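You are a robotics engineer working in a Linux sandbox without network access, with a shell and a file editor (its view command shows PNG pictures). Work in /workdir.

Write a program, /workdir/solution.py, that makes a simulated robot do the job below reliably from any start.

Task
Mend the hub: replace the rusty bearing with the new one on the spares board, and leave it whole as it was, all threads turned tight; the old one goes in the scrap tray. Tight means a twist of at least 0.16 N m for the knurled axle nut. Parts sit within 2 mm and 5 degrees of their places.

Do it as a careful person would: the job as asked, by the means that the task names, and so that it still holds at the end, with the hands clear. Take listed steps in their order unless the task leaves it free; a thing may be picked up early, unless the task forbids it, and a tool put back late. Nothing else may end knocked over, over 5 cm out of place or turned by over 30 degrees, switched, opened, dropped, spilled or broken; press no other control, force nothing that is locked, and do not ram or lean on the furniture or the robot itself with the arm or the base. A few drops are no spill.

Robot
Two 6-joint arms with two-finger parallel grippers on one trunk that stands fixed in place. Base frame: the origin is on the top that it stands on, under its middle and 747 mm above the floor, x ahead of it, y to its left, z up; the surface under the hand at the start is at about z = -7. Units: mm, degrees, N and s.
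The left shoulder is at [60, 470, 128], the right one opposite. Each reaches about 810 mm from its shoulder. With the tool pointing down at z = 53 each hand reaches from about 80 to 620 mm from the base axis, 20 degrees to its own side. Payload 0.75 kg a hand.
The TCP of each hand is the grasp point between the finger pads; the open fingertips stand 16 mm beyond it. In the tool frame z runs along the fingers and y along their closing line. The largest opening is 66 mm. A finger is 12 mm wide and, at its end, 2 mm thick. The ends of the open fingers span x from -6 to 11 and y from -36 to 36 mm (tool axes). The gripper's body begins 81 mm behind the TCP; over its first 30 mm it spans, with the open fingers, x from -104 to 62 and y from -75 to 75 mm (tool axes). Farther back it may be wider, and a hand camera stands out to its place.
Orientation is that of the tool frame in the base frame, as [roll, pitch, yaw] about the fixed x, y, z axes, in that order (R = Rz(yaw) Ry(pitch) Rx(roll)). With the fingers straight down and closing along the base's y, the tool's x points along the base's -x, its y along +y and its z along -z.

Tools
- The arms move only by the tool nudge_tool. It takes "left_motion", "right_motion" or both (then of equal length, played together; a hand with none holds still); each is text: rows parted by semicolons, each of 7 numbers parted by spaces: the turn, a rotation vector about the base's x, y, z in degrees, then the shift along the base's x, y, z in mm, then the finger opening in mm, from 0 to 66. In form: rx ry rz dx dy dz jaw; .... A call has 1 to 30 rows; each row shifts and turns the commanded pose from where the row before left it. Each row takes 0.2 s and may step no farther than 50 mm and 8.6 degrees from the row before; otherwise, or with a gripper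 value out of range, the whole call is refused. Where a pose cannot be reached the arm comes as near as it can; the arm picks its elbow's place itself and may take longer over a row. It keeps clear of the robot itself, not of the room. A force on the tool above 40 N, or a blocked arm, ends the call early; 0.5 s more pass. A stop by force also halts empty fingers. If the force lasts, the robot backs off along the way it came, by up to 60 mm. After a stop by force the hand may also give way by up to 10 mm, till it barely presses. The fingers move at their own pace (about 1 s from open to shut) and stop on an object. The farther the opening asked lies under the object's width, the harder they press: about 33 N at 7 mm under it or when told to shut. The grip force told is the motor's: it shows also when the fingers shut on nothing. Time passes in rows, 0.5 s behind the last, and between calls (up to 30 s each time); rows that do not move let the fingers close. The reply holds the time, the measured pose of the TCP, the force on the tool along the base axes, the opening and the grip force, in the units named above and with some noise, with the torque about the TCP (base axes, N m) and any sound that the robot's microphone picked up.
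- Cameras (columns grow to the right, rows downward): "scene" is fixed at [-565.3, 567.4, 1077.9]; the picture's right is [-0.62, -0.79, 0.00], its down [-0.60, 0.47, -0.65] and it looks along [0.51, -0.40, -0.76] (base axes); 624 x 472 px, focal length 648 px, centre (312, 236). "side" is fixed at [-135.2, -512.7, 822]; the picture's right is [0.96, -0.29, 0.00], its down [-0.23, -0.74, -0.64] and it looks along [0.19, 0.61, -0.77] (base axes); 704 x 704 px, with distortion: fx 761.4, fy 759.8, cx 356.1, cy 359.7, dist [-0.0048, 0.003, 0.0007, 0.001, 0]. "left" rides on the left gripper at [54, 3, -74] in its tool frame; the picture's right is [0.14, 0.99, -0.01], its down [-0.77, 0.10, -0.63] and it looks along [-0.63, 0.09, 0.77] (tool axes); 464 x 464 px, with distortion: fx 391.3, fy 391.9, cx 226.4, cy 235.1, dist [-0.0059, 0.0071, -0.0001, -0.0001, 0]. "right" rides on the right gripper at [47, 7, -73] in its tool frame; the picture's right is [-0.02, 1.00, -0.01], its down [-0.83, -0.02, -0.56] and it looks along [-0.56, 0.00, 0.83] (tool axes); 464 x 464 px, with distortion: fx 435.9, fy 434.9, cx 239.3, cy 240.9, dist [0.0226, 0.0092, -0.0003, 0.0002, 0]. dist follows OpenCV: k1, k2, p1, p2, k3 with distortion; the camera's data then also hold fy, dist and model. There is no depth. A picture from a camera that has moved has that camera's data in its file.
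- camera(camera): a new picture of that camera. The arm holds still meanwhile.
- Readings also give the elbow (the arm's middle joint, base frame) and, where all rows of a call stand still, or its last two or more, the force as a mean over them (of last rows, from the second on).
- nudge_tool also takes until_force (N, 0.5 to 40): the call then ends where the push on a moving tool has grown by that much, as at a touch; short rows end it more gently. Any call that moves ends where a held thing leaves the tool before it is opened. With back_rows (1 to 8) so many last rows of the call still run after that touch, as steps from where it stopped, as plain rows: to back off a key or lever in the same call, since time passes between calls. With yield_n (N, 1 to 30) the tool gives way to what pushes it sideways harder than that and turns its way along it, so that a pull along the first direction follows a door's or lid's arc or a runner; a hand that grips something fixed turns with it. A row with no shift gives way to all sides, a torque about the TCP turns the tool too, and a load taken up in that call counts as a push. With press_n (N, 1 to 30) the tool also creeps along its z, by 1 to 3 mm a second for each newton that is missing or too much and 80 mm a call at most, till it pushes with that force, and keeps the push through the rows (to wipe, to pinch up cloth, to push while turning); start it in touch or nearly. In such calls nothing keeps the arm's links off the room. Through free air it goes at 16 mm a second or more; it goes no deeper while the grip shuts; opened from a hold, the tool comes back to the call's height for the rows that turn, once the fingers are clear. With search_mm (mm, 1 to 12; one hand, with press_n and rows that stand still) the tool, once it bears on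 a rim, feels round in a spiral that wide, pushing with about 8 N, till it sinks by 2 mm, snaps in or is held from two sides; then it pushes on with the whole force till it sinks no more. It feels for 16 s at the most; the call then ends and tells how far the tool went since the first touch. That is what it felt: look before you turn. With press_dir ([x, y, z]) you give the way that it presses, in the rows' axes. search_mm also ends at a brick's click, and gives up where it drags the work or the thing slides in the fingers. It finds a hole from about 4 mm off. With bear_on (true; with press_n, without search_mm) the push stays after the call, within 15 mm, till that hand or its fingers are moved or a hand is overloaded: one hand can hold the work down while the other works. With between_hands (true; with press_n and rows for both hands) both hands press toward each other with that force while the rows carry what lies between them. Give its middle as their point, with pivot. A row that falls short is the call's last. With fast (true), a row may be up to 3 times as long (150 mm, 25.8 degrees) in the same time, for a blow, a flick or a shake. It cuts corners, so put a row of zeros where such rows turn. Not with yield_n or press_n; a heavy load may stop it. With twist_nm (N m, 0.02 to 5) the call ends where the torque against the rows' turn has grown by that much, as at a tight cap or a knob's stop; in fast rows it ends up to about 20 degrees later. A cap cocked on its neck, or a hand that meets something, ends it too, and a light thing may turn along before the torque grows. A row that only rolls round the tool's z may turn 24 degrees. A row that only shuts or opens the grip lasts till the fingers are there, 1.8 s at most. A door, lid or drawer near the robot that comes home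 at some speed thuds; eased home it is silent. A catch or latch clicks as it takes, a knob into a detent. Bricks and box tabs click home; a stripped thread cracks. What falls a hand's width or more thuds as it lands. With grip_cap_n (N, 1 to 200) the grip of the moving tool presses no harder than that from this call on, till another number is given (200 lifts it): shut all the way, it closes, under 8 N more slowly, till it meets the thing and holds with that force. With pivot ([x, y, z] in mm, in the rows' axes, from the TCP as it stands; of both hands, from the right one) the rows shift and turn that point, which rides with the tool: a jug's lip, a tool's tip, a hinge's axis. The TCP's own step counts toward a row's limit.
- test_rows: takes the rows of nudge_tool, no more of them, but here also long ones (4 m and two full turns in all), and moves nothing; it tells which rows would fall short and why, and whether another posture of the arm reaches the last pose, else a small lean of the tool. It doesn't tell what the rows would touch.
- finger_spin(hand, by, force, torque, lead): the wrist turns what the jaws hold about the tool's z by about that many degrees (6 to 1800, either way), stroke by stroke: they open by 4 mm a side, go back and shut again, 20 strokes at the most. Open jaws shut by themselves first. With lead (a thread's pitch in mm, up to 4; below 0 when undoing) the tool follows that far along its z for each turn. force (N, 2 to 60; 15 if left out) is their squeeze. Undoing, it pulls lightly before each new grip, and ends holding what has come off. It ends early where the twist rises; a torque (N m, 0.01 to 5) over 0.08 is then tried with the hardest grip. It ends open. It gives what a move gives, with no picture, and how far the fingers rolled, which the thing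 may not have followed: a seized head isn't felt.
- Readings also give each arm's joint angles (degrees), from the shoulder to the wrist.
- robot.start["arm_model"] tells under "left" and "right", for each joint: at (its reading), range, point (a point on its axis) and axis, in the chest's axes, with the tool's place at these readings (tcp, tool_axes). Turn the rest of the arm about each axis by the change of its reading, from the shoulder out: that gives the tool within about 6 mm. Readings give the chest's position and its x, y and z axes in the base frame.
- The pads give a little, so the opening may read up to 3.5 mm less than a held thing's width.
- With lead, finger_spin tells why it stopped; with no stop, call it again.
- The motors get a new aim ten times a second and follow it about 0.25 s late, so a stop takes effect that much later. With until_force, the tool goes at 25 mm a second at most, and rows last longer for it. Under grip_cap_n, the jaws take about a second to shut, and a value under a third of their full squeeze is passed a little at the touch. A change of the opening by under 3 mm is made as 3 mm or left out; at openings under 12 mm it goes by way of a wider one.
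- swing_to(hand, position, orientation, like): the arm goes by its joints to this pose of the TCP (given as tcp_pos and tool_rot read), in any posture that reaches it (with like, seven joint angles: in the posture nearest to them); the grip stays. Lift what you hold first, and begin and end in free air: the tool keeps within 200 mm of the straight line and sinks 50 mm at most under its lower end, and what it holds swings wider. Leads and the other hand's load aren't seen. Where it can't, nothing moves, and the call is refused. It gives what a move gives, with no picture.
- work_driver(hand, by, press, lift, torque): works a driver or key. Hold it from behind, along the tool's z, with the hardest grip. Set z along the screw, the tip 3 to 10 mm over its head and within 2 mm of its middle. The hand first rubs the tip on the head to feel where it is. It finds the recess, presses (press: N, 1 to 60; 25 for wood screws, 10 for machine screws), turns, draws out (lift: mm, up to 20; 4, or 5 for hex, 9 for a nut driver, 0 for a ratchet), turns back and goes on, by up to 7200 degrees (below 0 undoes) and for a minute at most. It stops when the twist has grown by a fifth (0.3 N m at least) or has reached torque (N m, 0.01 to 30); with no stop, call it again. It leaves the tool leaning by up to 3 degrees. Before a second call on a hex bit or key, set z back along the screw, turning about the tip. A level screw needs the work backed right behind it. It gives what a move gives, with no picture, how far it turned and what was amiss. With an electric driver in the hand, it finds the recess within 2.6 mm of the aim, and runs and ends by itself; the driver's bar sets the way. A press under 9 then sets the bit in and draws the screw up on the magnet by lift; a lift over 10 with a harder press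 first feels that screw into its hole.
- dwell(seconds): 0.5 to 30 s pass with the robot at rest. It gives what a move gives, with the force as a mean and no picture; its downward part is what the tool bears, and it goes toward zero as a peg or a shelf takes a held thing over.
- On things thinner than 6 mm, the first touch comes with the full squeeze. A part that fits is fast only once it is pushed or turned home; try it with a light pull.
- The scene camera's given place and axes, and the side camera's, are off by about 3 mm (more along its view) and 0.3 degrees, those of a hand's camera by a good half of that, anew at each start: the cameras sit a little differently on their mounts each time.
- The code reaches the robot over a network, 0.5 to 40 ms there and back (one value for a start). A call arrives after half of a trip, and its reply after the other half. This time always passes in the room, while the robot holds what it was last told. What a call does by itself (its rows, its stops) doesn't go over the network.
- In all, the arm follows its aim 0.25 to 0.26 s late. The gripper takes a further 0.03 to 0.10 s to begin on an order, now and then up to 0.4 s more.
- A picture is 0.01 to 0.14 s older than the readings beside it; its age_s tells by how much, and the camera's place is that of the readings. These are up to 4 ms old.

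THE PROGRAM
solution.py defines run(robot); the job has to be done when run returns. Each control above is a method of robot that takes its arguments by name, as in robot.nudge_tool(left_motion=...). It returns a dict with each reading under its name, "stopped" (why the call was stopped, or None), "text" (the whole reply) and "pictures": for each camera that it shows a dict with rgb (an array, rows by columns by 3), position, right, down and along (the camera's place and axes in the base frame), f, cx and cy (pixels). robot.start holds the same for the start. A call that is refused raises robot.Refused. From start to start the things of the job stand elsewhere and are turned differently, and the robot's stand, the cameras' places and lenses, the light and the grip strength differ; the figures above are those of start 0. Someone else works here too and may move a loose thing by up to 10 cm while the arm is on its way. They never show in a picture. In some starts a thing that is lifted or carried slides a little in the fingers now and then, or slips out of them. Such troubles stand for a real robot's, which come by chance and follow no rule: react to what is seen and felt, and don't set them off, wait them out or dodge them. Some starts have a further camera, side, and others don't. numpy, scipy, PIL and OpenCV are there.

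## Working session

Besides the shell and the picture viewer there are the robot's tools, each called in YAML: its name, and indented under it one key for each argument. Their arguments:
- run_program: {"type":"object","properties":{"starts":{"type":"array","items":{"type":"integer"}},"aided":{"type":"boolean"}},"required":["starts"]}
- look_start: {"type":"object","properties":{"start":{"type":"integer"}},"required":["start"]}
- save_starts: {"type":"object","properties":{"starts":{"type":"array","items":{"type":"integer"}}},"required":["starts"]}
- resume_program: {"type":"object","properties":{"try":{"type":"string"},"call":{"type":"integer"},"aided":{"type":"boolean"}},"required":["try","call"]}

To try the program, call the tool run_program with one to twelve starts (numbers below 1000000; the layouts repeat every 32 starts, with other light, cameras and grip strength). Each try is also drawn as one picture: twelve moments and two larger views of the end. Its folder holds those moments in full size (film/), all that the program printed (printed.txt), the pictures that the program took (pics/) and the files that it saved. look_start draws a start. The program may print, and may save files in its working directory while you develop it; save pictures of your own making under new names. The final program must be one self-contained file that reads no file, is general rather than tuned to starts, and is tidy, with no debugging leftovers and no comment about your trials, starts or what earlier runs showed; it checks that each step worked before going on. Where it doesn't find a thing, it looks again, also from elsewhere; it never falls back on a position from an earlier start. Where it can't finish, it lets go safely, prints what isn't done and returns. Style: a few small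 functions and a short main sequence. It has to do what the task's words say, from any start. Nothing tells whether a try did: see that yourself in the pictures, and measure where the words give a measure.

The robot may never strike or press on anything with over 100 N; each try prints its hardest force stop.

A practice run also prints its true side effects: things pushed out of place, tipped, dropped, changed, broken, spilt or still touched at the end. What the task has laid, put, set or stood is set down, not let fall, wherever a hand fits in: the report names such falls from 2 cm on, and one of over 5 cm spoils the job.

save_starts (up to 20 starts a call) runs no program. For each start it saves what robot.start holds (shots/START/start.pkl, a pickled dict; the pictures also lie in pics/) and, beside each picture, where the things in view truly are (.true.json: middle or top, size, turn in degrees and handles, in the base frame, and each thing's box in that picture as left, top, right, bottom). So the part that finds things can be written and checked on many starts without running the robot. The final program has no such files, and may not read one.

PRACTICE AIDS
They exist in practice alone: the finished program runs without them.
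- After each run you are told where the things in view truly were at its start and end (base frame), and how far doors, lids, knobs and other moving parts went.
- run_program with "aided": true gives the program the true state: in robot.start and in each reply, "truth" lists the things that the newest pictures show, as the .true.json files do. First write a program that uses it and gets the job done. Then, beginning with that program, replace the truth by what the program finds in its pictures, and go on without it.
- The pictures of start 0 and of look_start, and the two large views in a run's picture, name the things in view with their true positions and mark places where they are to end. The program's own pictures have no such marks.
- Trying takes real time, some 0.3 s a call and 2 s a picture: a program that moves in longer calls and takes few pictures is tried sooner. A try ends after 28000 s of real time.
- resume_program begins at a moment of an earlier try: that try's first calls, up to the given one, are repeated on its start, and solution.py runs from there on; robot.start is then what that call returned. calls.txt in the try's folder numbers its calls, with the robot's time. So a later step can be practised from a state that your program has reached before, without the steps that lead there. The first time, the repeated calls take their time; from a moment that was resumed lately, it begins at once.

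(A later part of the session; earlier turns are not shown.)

View /workdir/tmp/m.png

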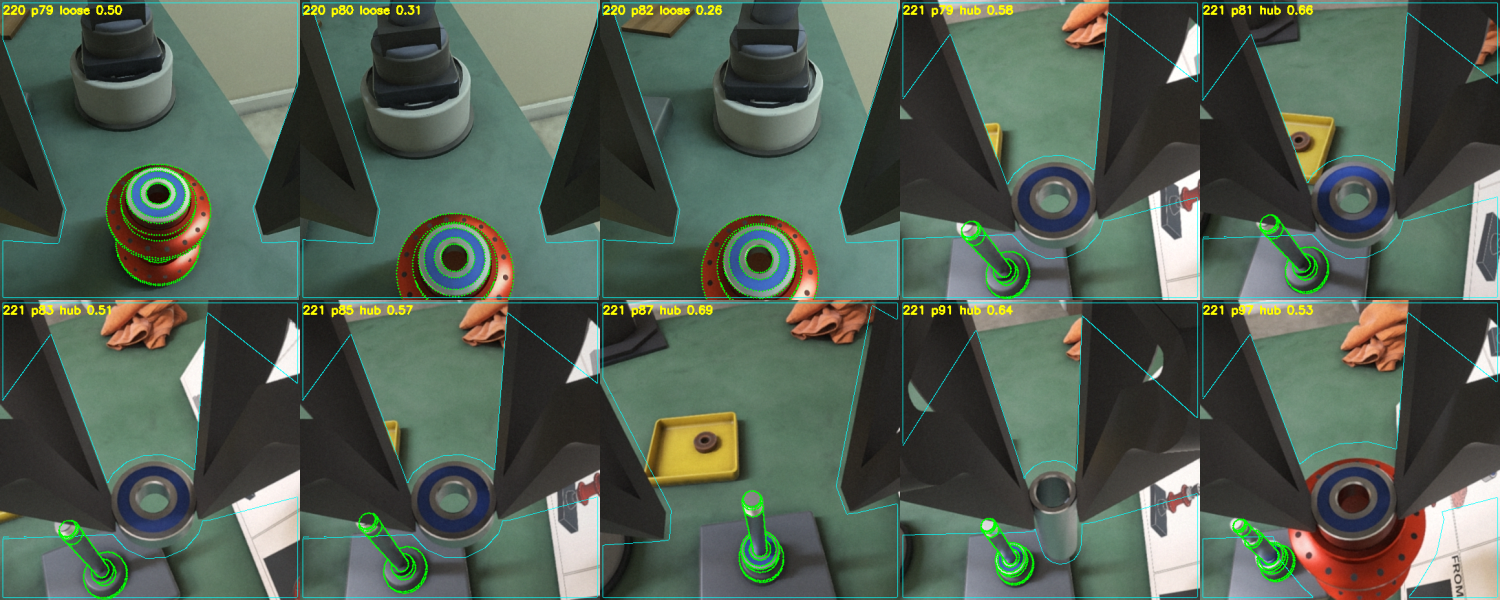

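```bash
cd /workdir; wc -l src/*; cat src/a_head.py src/e_find.py
```

```text
  163 src/a_head.py
  184 src/b_vision.py
  238 src/c_arm.py
  158 src/d_bench.py
  280 src/e_find.py
  236 src/f_handle.py
  263 src/g_hub.py
   38 src/y_debug.py
  149 src/z_main.py
 1709 total
"""Replace the rusty bearing of a hub that stands on its axle stand, and scrap the old one.

Lengths are in mm, and z counts from the table top. A pose is a 4 x 4 matrix: a tool's has its origin at
the pinch point between the fingertips, a part's in the middle of its underside.
"""
from contextlib import suppress
from dataclasses import dataclass, replace
from functools import cached_property
from itertools import groupby, product
from operator import itemgetter

import cv2
import numpy as np
from numpy.linalg import inv, norm
from scipy import ndimage
from scipy.interpolate import CubicSpline
from scipy.optimize import least_squares
from scipy.spatial.transform import Rotation


class Trouble(Exception):
    """A step did not work."""


class NoRoom(Trouble):
    """An arm cannot take a pose."""


# ---------------------------------------------------------------- parts

@dataclass(frozen=True, eq=False)
class Part:
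    """A turned part, described by its nominal measures."""
    name: str
    height: float
    solids: list                        # cylinders: radius, from height, to height
    rings: list                         # further circular edges: radius, height
    colour: str = ''
    patches: list = ()                  # circles that have (+1) or lack (-1) the colour: radius, height, sign
    screens: list = ()                  # cylinders of other parts that hide some of this one
    seat: float = 0                     # height of its underside on the axle
    pinch: float = 0                    # height at which it is gripped
    width: float = 0                    # its width there
    waist: float = 5                    # height at which it is gripped when it has tipped over
    bore: float = 0                     # height at which its close fit on the axle begins

    @property
    def radius(self):
        return max(radius for radius, _, _ in self.solids)

    @property
    def rims(self):
        return np.vstack([circle(radius, height, 16) for radius, *ends in self.solids for height in ends])

    @property
    def ring_like(self):
        """Whether it is flat and the same on both faces."""
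        return len(self.solids) == 1 and self.height < self.radius

    def span(self, pose):
        """Its width where it is gripped in a pose."""
        return next(2 * radius for radius, _, top in self.solids if top > self.waist) if tipped(pose) else self.width

    def solids_of(self, others):
        """The cylinders of other parts on the axle, in this part's frame."""
        return [(radius, low + part.seat - self.seat, high + part.seat - self.seat)
                for part in others for radius, low, high in part.solids]

    def joined(self, others):
        """This part and others on the axle as one."""
        rings = [(radius, height + part.seat - self.seat) for part in others for radius, height in part.rings]
        top = max(part.seat + part.height for part in [self, *others])
        return replace(self, height=top - self.seat, solids=self.solids + self.solids_of(others),
                       rings=self.rings + rings)


PITCH, LOWER_SEAT, BARREL, FLANGE_TOP, UPPER_SEAT = 2, 48, 80, 111, 114
AXLE = Part('axle', 148, [(20, 30, 36), (10, 36, 48), (5.75, 48, 136.8), (5.85, 136.8, 146), (5, 147, 148.2)], [])
BEARING = Part('bearing', 10, [(16, 0.3, 9.45)], [(6, 9.45), (8.9, 10), (13.45, 10)], 'blue',
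               [(10.3, 10, 1), (12.2, 10, 1), (21, 10, -1)], seat=UPPER_SEAT, pinch=7.5, width=32)
SPARE = replace(BEARING, name='new bearing')
RUSTY = replace(BEARING, name='rusty bearing', colour='rust', pinch=7,
                patches=[(9, 10, 1), (14, 10, 1), (24, 10, -1)])
SPACER = Part('spacer tube', 56, [(8.5, 0.3, 55.7)], [(6, 0.3), (6, 55.7)], seat=58, pinch=48, width=17, waist=22)
SHELL = Part('hub shell', 64,
             [(19.4, 0, 7.3), (27.8, 7.3, 10.2), (15, 10.2, 53.8), (27.8, 53.8, 56.7), (19.4, 56.7, 63.6)], [], 'red',
             [(25, 57, 1), (22, 10, 1), (12, 32, 1), (48, 32, -1)], seat=54, pinch=62.5, width=39, waist=32, bore=60)
CAP = Part('dust cap', 13, [(17, 0.3, 3.2), (10.3, 3.2, 12.6)], [(6.3, 0.3), (6.3, 12.6)],
           seat=124, pinch=9, width=20, waist=2)
NUT = Part('axle nut', 12, [(13.6, 0.3, 11.8)], [(6.3, 0.3), (6.3, 11.8)], seat=137, pinch=6.5, width=26.5)
NUT_TRAVEL = replace(NUT, solids=[(13.6, 0, 21)])
TRAY = Part('scrap tray', 21, [(70, 0, 21)], [], 'yellow', [(15, 4, 1), (30, 4, 1), (44, 12, 1), (72, 12, -1)])


# ---------------------------------------------------------------- geometry

def turn(vector):
    return cv2.Rodrigues(np.asarray(vector, float))[0]


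def frame(place=(0, 0, 0), rotation=np.eye(3)):
    pose = np.eye(4)
    pose[:3, :3], pose[:3, 3] = rotation, place
    return pose


def upright(place, yaw=0):
    return frame(place, turn([0, 0, np.radians(yaw)]))


def leaning(tilt):
    return frame(rotation=turn([0, np.radians(tilt), 0]))


def pointing(place, yaw, lean=0):
    """The tool pose that points down at a place, with the camera facing along yaw and lowered by lean."""
    return upright(place, yaw) @ leaning(180 - lean)


def gap(pose, other):
    """The shift and the rotation vector that lead from the other pose to this one."""
    return np.r_[pose[:3, 3] - other[:3, 3], Rotation.from_matrix(pose[:3, :3] @ other[:3, :3].T).as_rotvec()]


def shifted(pose, step):
    return frame(pose[:3, 3] + step[:3], turn(step[3:]) @ pose[:3, :3])


def raised(pose, height):
    return frame([0, 0, height]) @ pose


def withdrawn(pose, distance):
    return pose @ frame([0, 0, -distance])


def reverse(pose, length):
    """The pose of a part of some length that is turned end for end."""
    return pose @ raised(leaning(180), length)


def tilt_of(pose):
    return np.degrees(np.arctan2(norm(pose[:2, 2]), pose[2, 2]))


def tipped(pose):
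    return tilt_of(pose) > 55


def apply(pose, points):
    return np.asarray(points) @ pose[:3, :3].T + pose[:3, 3]


def circle(radius, height, count):
    angle = np.arange(count) * 2 * np.pi / count
    return np.c_[radius * np.cos(angle), radius * np.sin(angle), np.full(count, height)]


def lattice(reach, step):
    """Shifts that fill a box of the given half sizes."""
    return np.array(list(product(*(np.arange(-(half // step), half // step + 1) * step for half in reach))))


# ---------------------------------------------------------------- finding things

SWINGS = (0, 20, -20, 40, -40, 65, -65, 90, -90, 120, -120, 150, -150)
DOUBTS = {5: 0, 15: 0.1, 75: 0.1, 85: 0.04, 95: 0.04, 105: 0.2, 125: 0.15, 160: 0.2, 175: 0.12}    # tilt: doubt


def backed(arm, pose, distance):
    """The pose drawn back so that the camera sees its place between the fingers, or else beside the load."""
    eye = arm.mount[:3, 3]
    if not arm.load:
        return pose @ frame(distance * eye / norm(eye))
    sight = arm.mount[:3, :3] @ [np.sign(eye @ arm.mount[:3, 0]) * (0.14 + arm.load.radius / 100), -0.32, 1]
    return pose @ frame(-eye - sight / sight[2] * (distance + arm.load.pinch - eye[2]))


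def look(bench, arm, place, distance, swing=0):
    """A picture of a place from the arm's camera."""
    poses = (backed(arm, pointing(place, arm.heading(place) + swing + more, lean), distance)
             for lean in (0, 15, -15, 30, 45) for more in SWINGS)
    pose = bench.posture(arm, poses, (), 66, 0)
    arm.jaw = arm.jaw if arm.load else 66
    bench.travel(arm, pose)
    return arm.view()


def sightings(views, part, height):
    """Places on the table where the fixed cameras see the part's colour, the likeliest first."""
    places = lattice((300, 480, 0), 5) + [120, 0, 0]
    score = sum(colour_match(view, part, frame([0, 0, height]), 1, places) ** 2 for view in views)
    found = []
    while score.max() > 0.04 and len(found) < 3:
        found.append(places[score.argmax()] * 1.)
        score[norm(places - found[-1], axis=1) < 50] = 0
    return found


def guesses(bench, part, last, height=0):
    """Places to look for a thing, with the distance to look from: where it was, then farther afield."""
    if last is not None:
        yield from ((last, 70), (last, 170))
    if part.colour:
        for arm in bench.arms:
            bench.rest(arm)
        yield from ((place, 120) for place in sightings(bench.overview(), part, height))
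    places = lattice((200, 400, 0), 130) + [140., 0, 0]
    for index in np.argsort(norm(places - (bench.hub if last is None else last), axis=1)):
        yield places[index], 170


def spot_hub(bench, view, place, reach, play=(3, 3, 0.5, 0.4)):
    """How clearly the picture shows the hub near a place (over 0 will do), and where its foot fits best."""
    base = next((part for part in bench.stack if part.colour == 'red'), AXLE)
    model = base.joined([part for part in [AXLE, *bench.stack] if part not in (base, NUT)])
    model = replace(model, screens=base.solids_of([NUT_TRAVEL] * (NUT in bench.stack)))
    pose = search(view, model, raised(frame(place), base.seat * bench.size), bench.size, reach)
    pose = fit(view, model, pose, bench.size, play)
    shown(view, model, pose, bench.size, 'hub')  #D
    margin = match(view, model, pose, bench.size)[0] - (0.28 if base.colour else 0.42) + 0.18 * (reach < 10)
    return margin, apply(pose, [0, 0, model.height * bench.size]) - [0, 0, AXLE.height * bench.size]


def sees_hub(bench, view, reach, place=None):
    """Whether the picture shows the hub; if so, its place is updated."""
    margin, place = spot_hub(bench, view, bench.hub if place is None else place, reach)
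    if margin > 0:
        bench.hub = place * [1, 1, 0]
    return margin > 0


def find_hub(bench):
    """Look at the hub from close by, after searching for it if it has been moved; gives the picture."""
    for place, distance in guesses(bench, SHELL, bench.hub, SHELL.seat):
        with suppress(NoRoom):
            if distance == 70 or sees_hub(bench, look(bench, bench.worker, place + [0, 0, 110], distance), 110, place):
                before = bench.hub
                view = look(bench, bench.worker, bench.on_axle(AXLE.height), 50)
                if sees_hub(bench, view, 30) and norm(bench.hub - before) < 15:
                    return view
    raise Trouble('the hub is not to be seen')


def height_on_axle(bench, view, part, highest):
    """How far above its seat the picture shows a part on the axle; None if it is not there."""
    model = replace(part, screens=part.solids_of([each for each in [AXLE, *bench.stack] if each.seat != part.seat]))
    pose, shifts = frame(bench.on_axle(part.seat)), np.arange(-2, highest, 0.5)[:, None] * [0, 0, 1]
    pose = frame(shifts[match(view, model, pose, bench.size, shifts).argmax()]) @ pose
    pose = fit(view, model, pose, bench.size, (0.1, 0.1, 2, 0.1), (3, 2))
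    shown(view, model, pose, bench.size, 'axle', lift=pose[2, 3] - part.seat * bench.size)  #D
    return pose[2, 3] - part.seat * bench.size if match(view, model, pose, bench.size)[0] > 0.42 else None


def spot_loose(bench, view, part, pose, reach):
    """How well, and in what pose, the picture shows a loose part that lies about as in the given pose."""
    pose = search(view, part, pose, bench.size, reach, 12 if reach < 50 else 24)
    pose = fit(view, part, pose, bench.size, (5, 5, 5, 0.3 if abs(pose[2, 2]) > 0.99 else 10))
    eye, sight = view.pose[:3, 3], gap(pose, view.pose)[:3]
    x, y, _ = apply(inv(bench.leaflet), eye - sight * eye[2] / sight[2])
    printed = reach > 50 and x > 8 and abs(y) < LEAFLET_WIDTH / 2 + 20
    grounded = -12 < apply(pose, part.rims * bench.size)[:, 2].min() < 45 and norm(pose[:2, 3]) > TRUNK[0, 3]
    edge_on = not part.colour and part.height < part.radius and abs(sight @ pose[:3, 2]) < 0.2 * norm(sight)
    allowance = 1.3 if part is SPACER and not tipped(pose) else 1       # its polished sides mirror the table
    allowance *= 1 if grounded else 0.3 if part.colour else 0
    return (not printed and not edge_on) * allowance * match(view, part, pose, bench.size)[0], pose


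def likeliest_pose(bench, view, part, pose, reach):
    """The best score and pose of a loose part near a pose; far from it, the part may lie in any way."""
    middle, eye, found = frame([0, 0, part.height * bench.size / 2]), view.pose[:3, 3], []

    def consider(poses, around):
        for each in poses:
            score, each = spot_loose(bench, view, part, each, around)
            doubt = np.interp(tilt_of(inv(pose) @ each), *zip(*DOUBTS.items()))
            doubt *= 0.4 if part.colour and tilt_of(pose) < 10 else 1
            if doubt and reach > 50:
                score = min(score, all_round_match(view, part, each, bench.size))
            found.append((score - doubt, score, each))
        return max(found, key=itemgetter(0))[1:]

    def tilted(place, tilt, yaws):
        place = eye + (place - eye) * min(1, (eye[2] - 6) / (eye[2] - place[2]))
        return (upright(place, yaw) @ leaning(tilt) @ inv(middle) for yaw in yaws)

    level = frame(pose[:3, 3] * [1, 1, 0])
    score, best = consider([pose, level] + [reverse(level, part.height)] * (part is CAP), reach)
    tilts = [25] if part.colour == 'blue' or score < 0.52 else []
    if score < 0.68 and reach > 50:
        score, best = consider(tilted([*pose[:2, 3], part.radius], 90, range(0, 180, 20)), reach)
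        tilts = [25, 50, 70, 125 if part is CAP else 90] if part.height < part.radius else [70, 90]
    for tilt in tilts:
        if score > 0.05:
            score, best = consider(tilted((best @ middle)[:3, 3], tilt, range(0, 360, 45 if tilt < 30 else 24)), 10)
    shown(view, part, best, bench.size, 'loose', scores=np.round([found[0][0], found[1][0], score], 2), guess_=pose, reach_=reach, loose_={k.name: v for k, v in bench.loose.items()})  #D
    return score, best


def shell_way_round(bench, view, pose):
    """The shell's pose or its reverse, judged by the end that faces the camera: the lower end is red inside."""
    ends = pose, reverse(pose, SHELL.height * bench.size)
    near, far = sorted(ends, key=lambda each: norm(gap(each, view.pose)[:3]))
    bore = view.project(apply(near, circle(12, 0, 16)))[None]
    return near if view.sample(view.colour('red') - 0.4 * view.clear, bore).sum() > 0 else far


def sees(bench, view, part, pose, reach):
    """Whether the picture shows a loose part near a pose, apart from the things known; if so, its pose is updated."""
    others = {**bench.loose, AXLE.joined(bench.stack): frame(bench.hub)}
    for other in others.keys() - {part, TRAY}:
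        if not part.colour or other.colour == part.colour:
            view.hide(apply(others[other], other.rims * bench.size))
    if not part.colour:
        view.clear *= ~ndimage.binary_erosion(view.colour('red') + view.colour('yellow') > 0.5, iterations=3)
    score, pose = likeliest_pose(bench, view, part, pose, reach)
    if score < (0.38 if part.colour == 'red' else 0.52):
        return False
    bench.loose[part] = shell_way_round(bench, view, pose) if part.colour == 'red' else pose
    return True


def find(bench, part):
    """Look for a loose part; if it is not where it was expected, a look from another side has to confirm it."""
    def spot():
        return apply(bench.loose[part], [0, 0, part.height / 2]) * [1, 1, 0]

    def shows(place, distance, swing=0):
        view = look(bench, bench.nearest(place), place + [0, 0, 0.7 * part.height + 4], distance, swing)
        return sees(bench, view, part, frame(place), 0.45 * (distance + 100))

    for guess, distance in guesses(bench, part, spot() if part in bench.loose else None, 4):
        known = dict(bench.loose)
        with suppress(NoRoom):
            if shows(guess, distance):
                if norm(spot() - guess) < 25 or shows(spot(), 80, 40) or shows(spot(), 80, -40):
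                    return
        bench.loose = known
    raise Trouble(f'the {part.name} is not to be seen')


def find_tray(bench, arm):
    """Look past the arm's load for a place in the tray that is well away from its walls."""
    for place, _ in guesses(bench, TRAY, bench.loose[TRAY][:3, 3] if TRAY in bench.loose else None):
        yellow = np.zeros_like(bench.bare)
        for swing in (0, 60, -60):
            with suppress(NoRoom):
                view = look(bench, arm, place, 200, swing)
                yellow |= (plan(view, view.colour('yellow'), 15) > 0.3) & (distances(place) < 200)
                blobs = cv2.findContours(yellow.astype(np.uint8), cv2.RETR_EXTERNAL, cv2.CHAIN_APPROX_NONE)[0]
                hulls = sorted(map(cv2.convexHull, blobs), key=cv2.contourArea)[-1:]
                inside = CELL * ndimage.distance_transform_edt(cv2.fillPoly(np.zeros(yellow.shape), hulls, 1))
                note('  tray', place, inside.max(), level=2)  #D
                if inside.max() < 12:
                    break
                place = CELLS[inside > inside.max() - 5].mean(0)
                if inside.max() > 38:
                    bench.loose[TRAY] = frame(place)
                    return place
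    raise Trouble('the scrap tray is not to be seen')


# ---------------------------------------------------------------- calibration

def adjust(bench, arm, looks):
    """Fit the joint offsets, the camera's mount and the hub's place and size so that all looks at it agree."""
    first = arm is bench.worker
    spread = np.r_[np.radians([3, 0.7, 0.7, 3, 3, 3]), 0, 5 * (not first), 8, np.radians([0.5, 0.5, 0]),
                   [1.5] * 3, np.radians([0.2] * 3), np.multiply([100, 100, 0, 0.06], first)]
    hub, size = bench.hub, 1 if first else bench.size

    def misfit(change):
        values, errors = change * spread, [change]
        arm.offset, arm.base = values[:6], shifted(frame([0, 0, 4]), values[6:12])
        arm.mount, bench.hub, bench.size = shifted(arm.bracket, values[12:18]), hub + values[18:21], size + values[21]
        for joints, middle, axis in looks:
            camera = arm.pose_at(joints) @ arm.mount
            error = apply(camera, middle * bench.size) - bench.on_axle(FLANGE_TOP)
            errors += [error @ camera[:3, :3] / [0.25, 0.25, norm(middle) / 250], (camera[:2, :3] @ axis) / 0.015,
                       (arm.pose_at(joints) - arm.chain(joints)[1])[:1, 3] / 12]
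        return np.concatenate(errors)

    left = misfit(least_squares(misfit, np.zeros(len(spread)), loss='soft_l1', f_scale=2).x)
    note(' adjust', np.degrees(arm.offset), gap(arm.base, frame())[2:5] * [1, 57, 57], gap(arm.mount, arm.bracket)[:3], round(bench.size, 4), bench.hub[:2], round(abs(left).max(), 1), level=2)  #D
    return abs(left).max()


def measure_shell(bench, arm, joints, view, reach, depth):
    """The joints, and the shell's flange and axis in the camera's frame; None if the picture does not show it."""
    model = replace(SHELL, screens=SHELL.solids_of([BEARING, CAP, NUT_TRAVEL]))
    view.pose = arm.pose_at(joints) @ arm.mount
    pose = search(view, model, frame(bench.on_axle(SHELL.seat)), bench.size, reach, depth)
    pose = fit(view, model, pose, bench.size, (10, 10, 10, 5), (8, 5, 3, 2, 2) if depth else (3, 2, 2))
    shown(view, model, pose, bench.size, 'cal')  #D
    if match(view, model, pose, bench.size)[0] < 0.25:
        return None
    seen = inv(view.pose) @ pose
    return joints, apply(seen, [0, 0, (FLANGE_TOP - SHELL.seat) * bench.size]) / bench.size, seen[:3, 2]


def calibrate(bench, arm):
    """Look at the shell from several sides to learn where the hand and its camera truly are."""
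    shots, looks = [], []
    for distance, swing in ((165, 0), (100, -80), (90, 0), (100, 80), (180, 60), (130, -40), (220, 0), (130, 40)):
        if len(looks) < 6 and (looks or distance > 150):
            with suppress(NoRoom):
                view = look(bench, arm, bench.on_axle(FLANGE_TOP), distance, swing)
                seen = measure_shell(bench, arm, arm.joints, view, 60, 40 if len(looks) < 3 else 8)
                if seen:
                    shots.append((arm.joints, view))
                    looks.append(seen)
                    adjust(bench, arm, looks)
    looks = list(filter(None, (measure_shell(bench, arm, *shot, 4, 0) for shot in shots)))
    if len(looks) < 4 or adjust(bench, arm, looks) > 8:
        raise Trouble(f'the pictures of the {arm.hand} camera do not agree on the hub')


def touch(bench, height, jaw):
    """Lower the fingertips, astride the axle, till they touch; gives the pose at which they would be at a height."""
    arm = bench.worker
    find_hub(bench)
    place = bench.on_axle(height) + [0, 0, TIP]
    pose = bench.posture(arm, (pointing(place, arm.heading(place) + swing) for swing in SWINGS), [AXLE])
    arm.jaw = jaw * bench.size
    arm.move(raised(pose, (AXLE.height - height) * bench.size + 10))
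    arm.creep(raised(pose, 8), stride=12)
    arm.creep(raised(pose, -8))
    arm.relax()
    return pose


def gauge_fingers(bench):
    """Touch the shell's flange to learn how far the worker's fingertips stand out from its camera."""
    arm = bench.worker
    pose = touch(bench, FLANGE_TOP, 47)
    longer = arm.pose[2, 3] - pose[2, 3]
    note(' gauge', longer, arm.width)  #D
    arm.move(raised(pose, 65))
    if abs(longer) > 7:
        raise Trouble('the fingers do not touch the flange where it is seen')
    arm.base, arm.mount = raised(arm.base, -longer), frame([0, 0, -longer]) @ arm.mount
```

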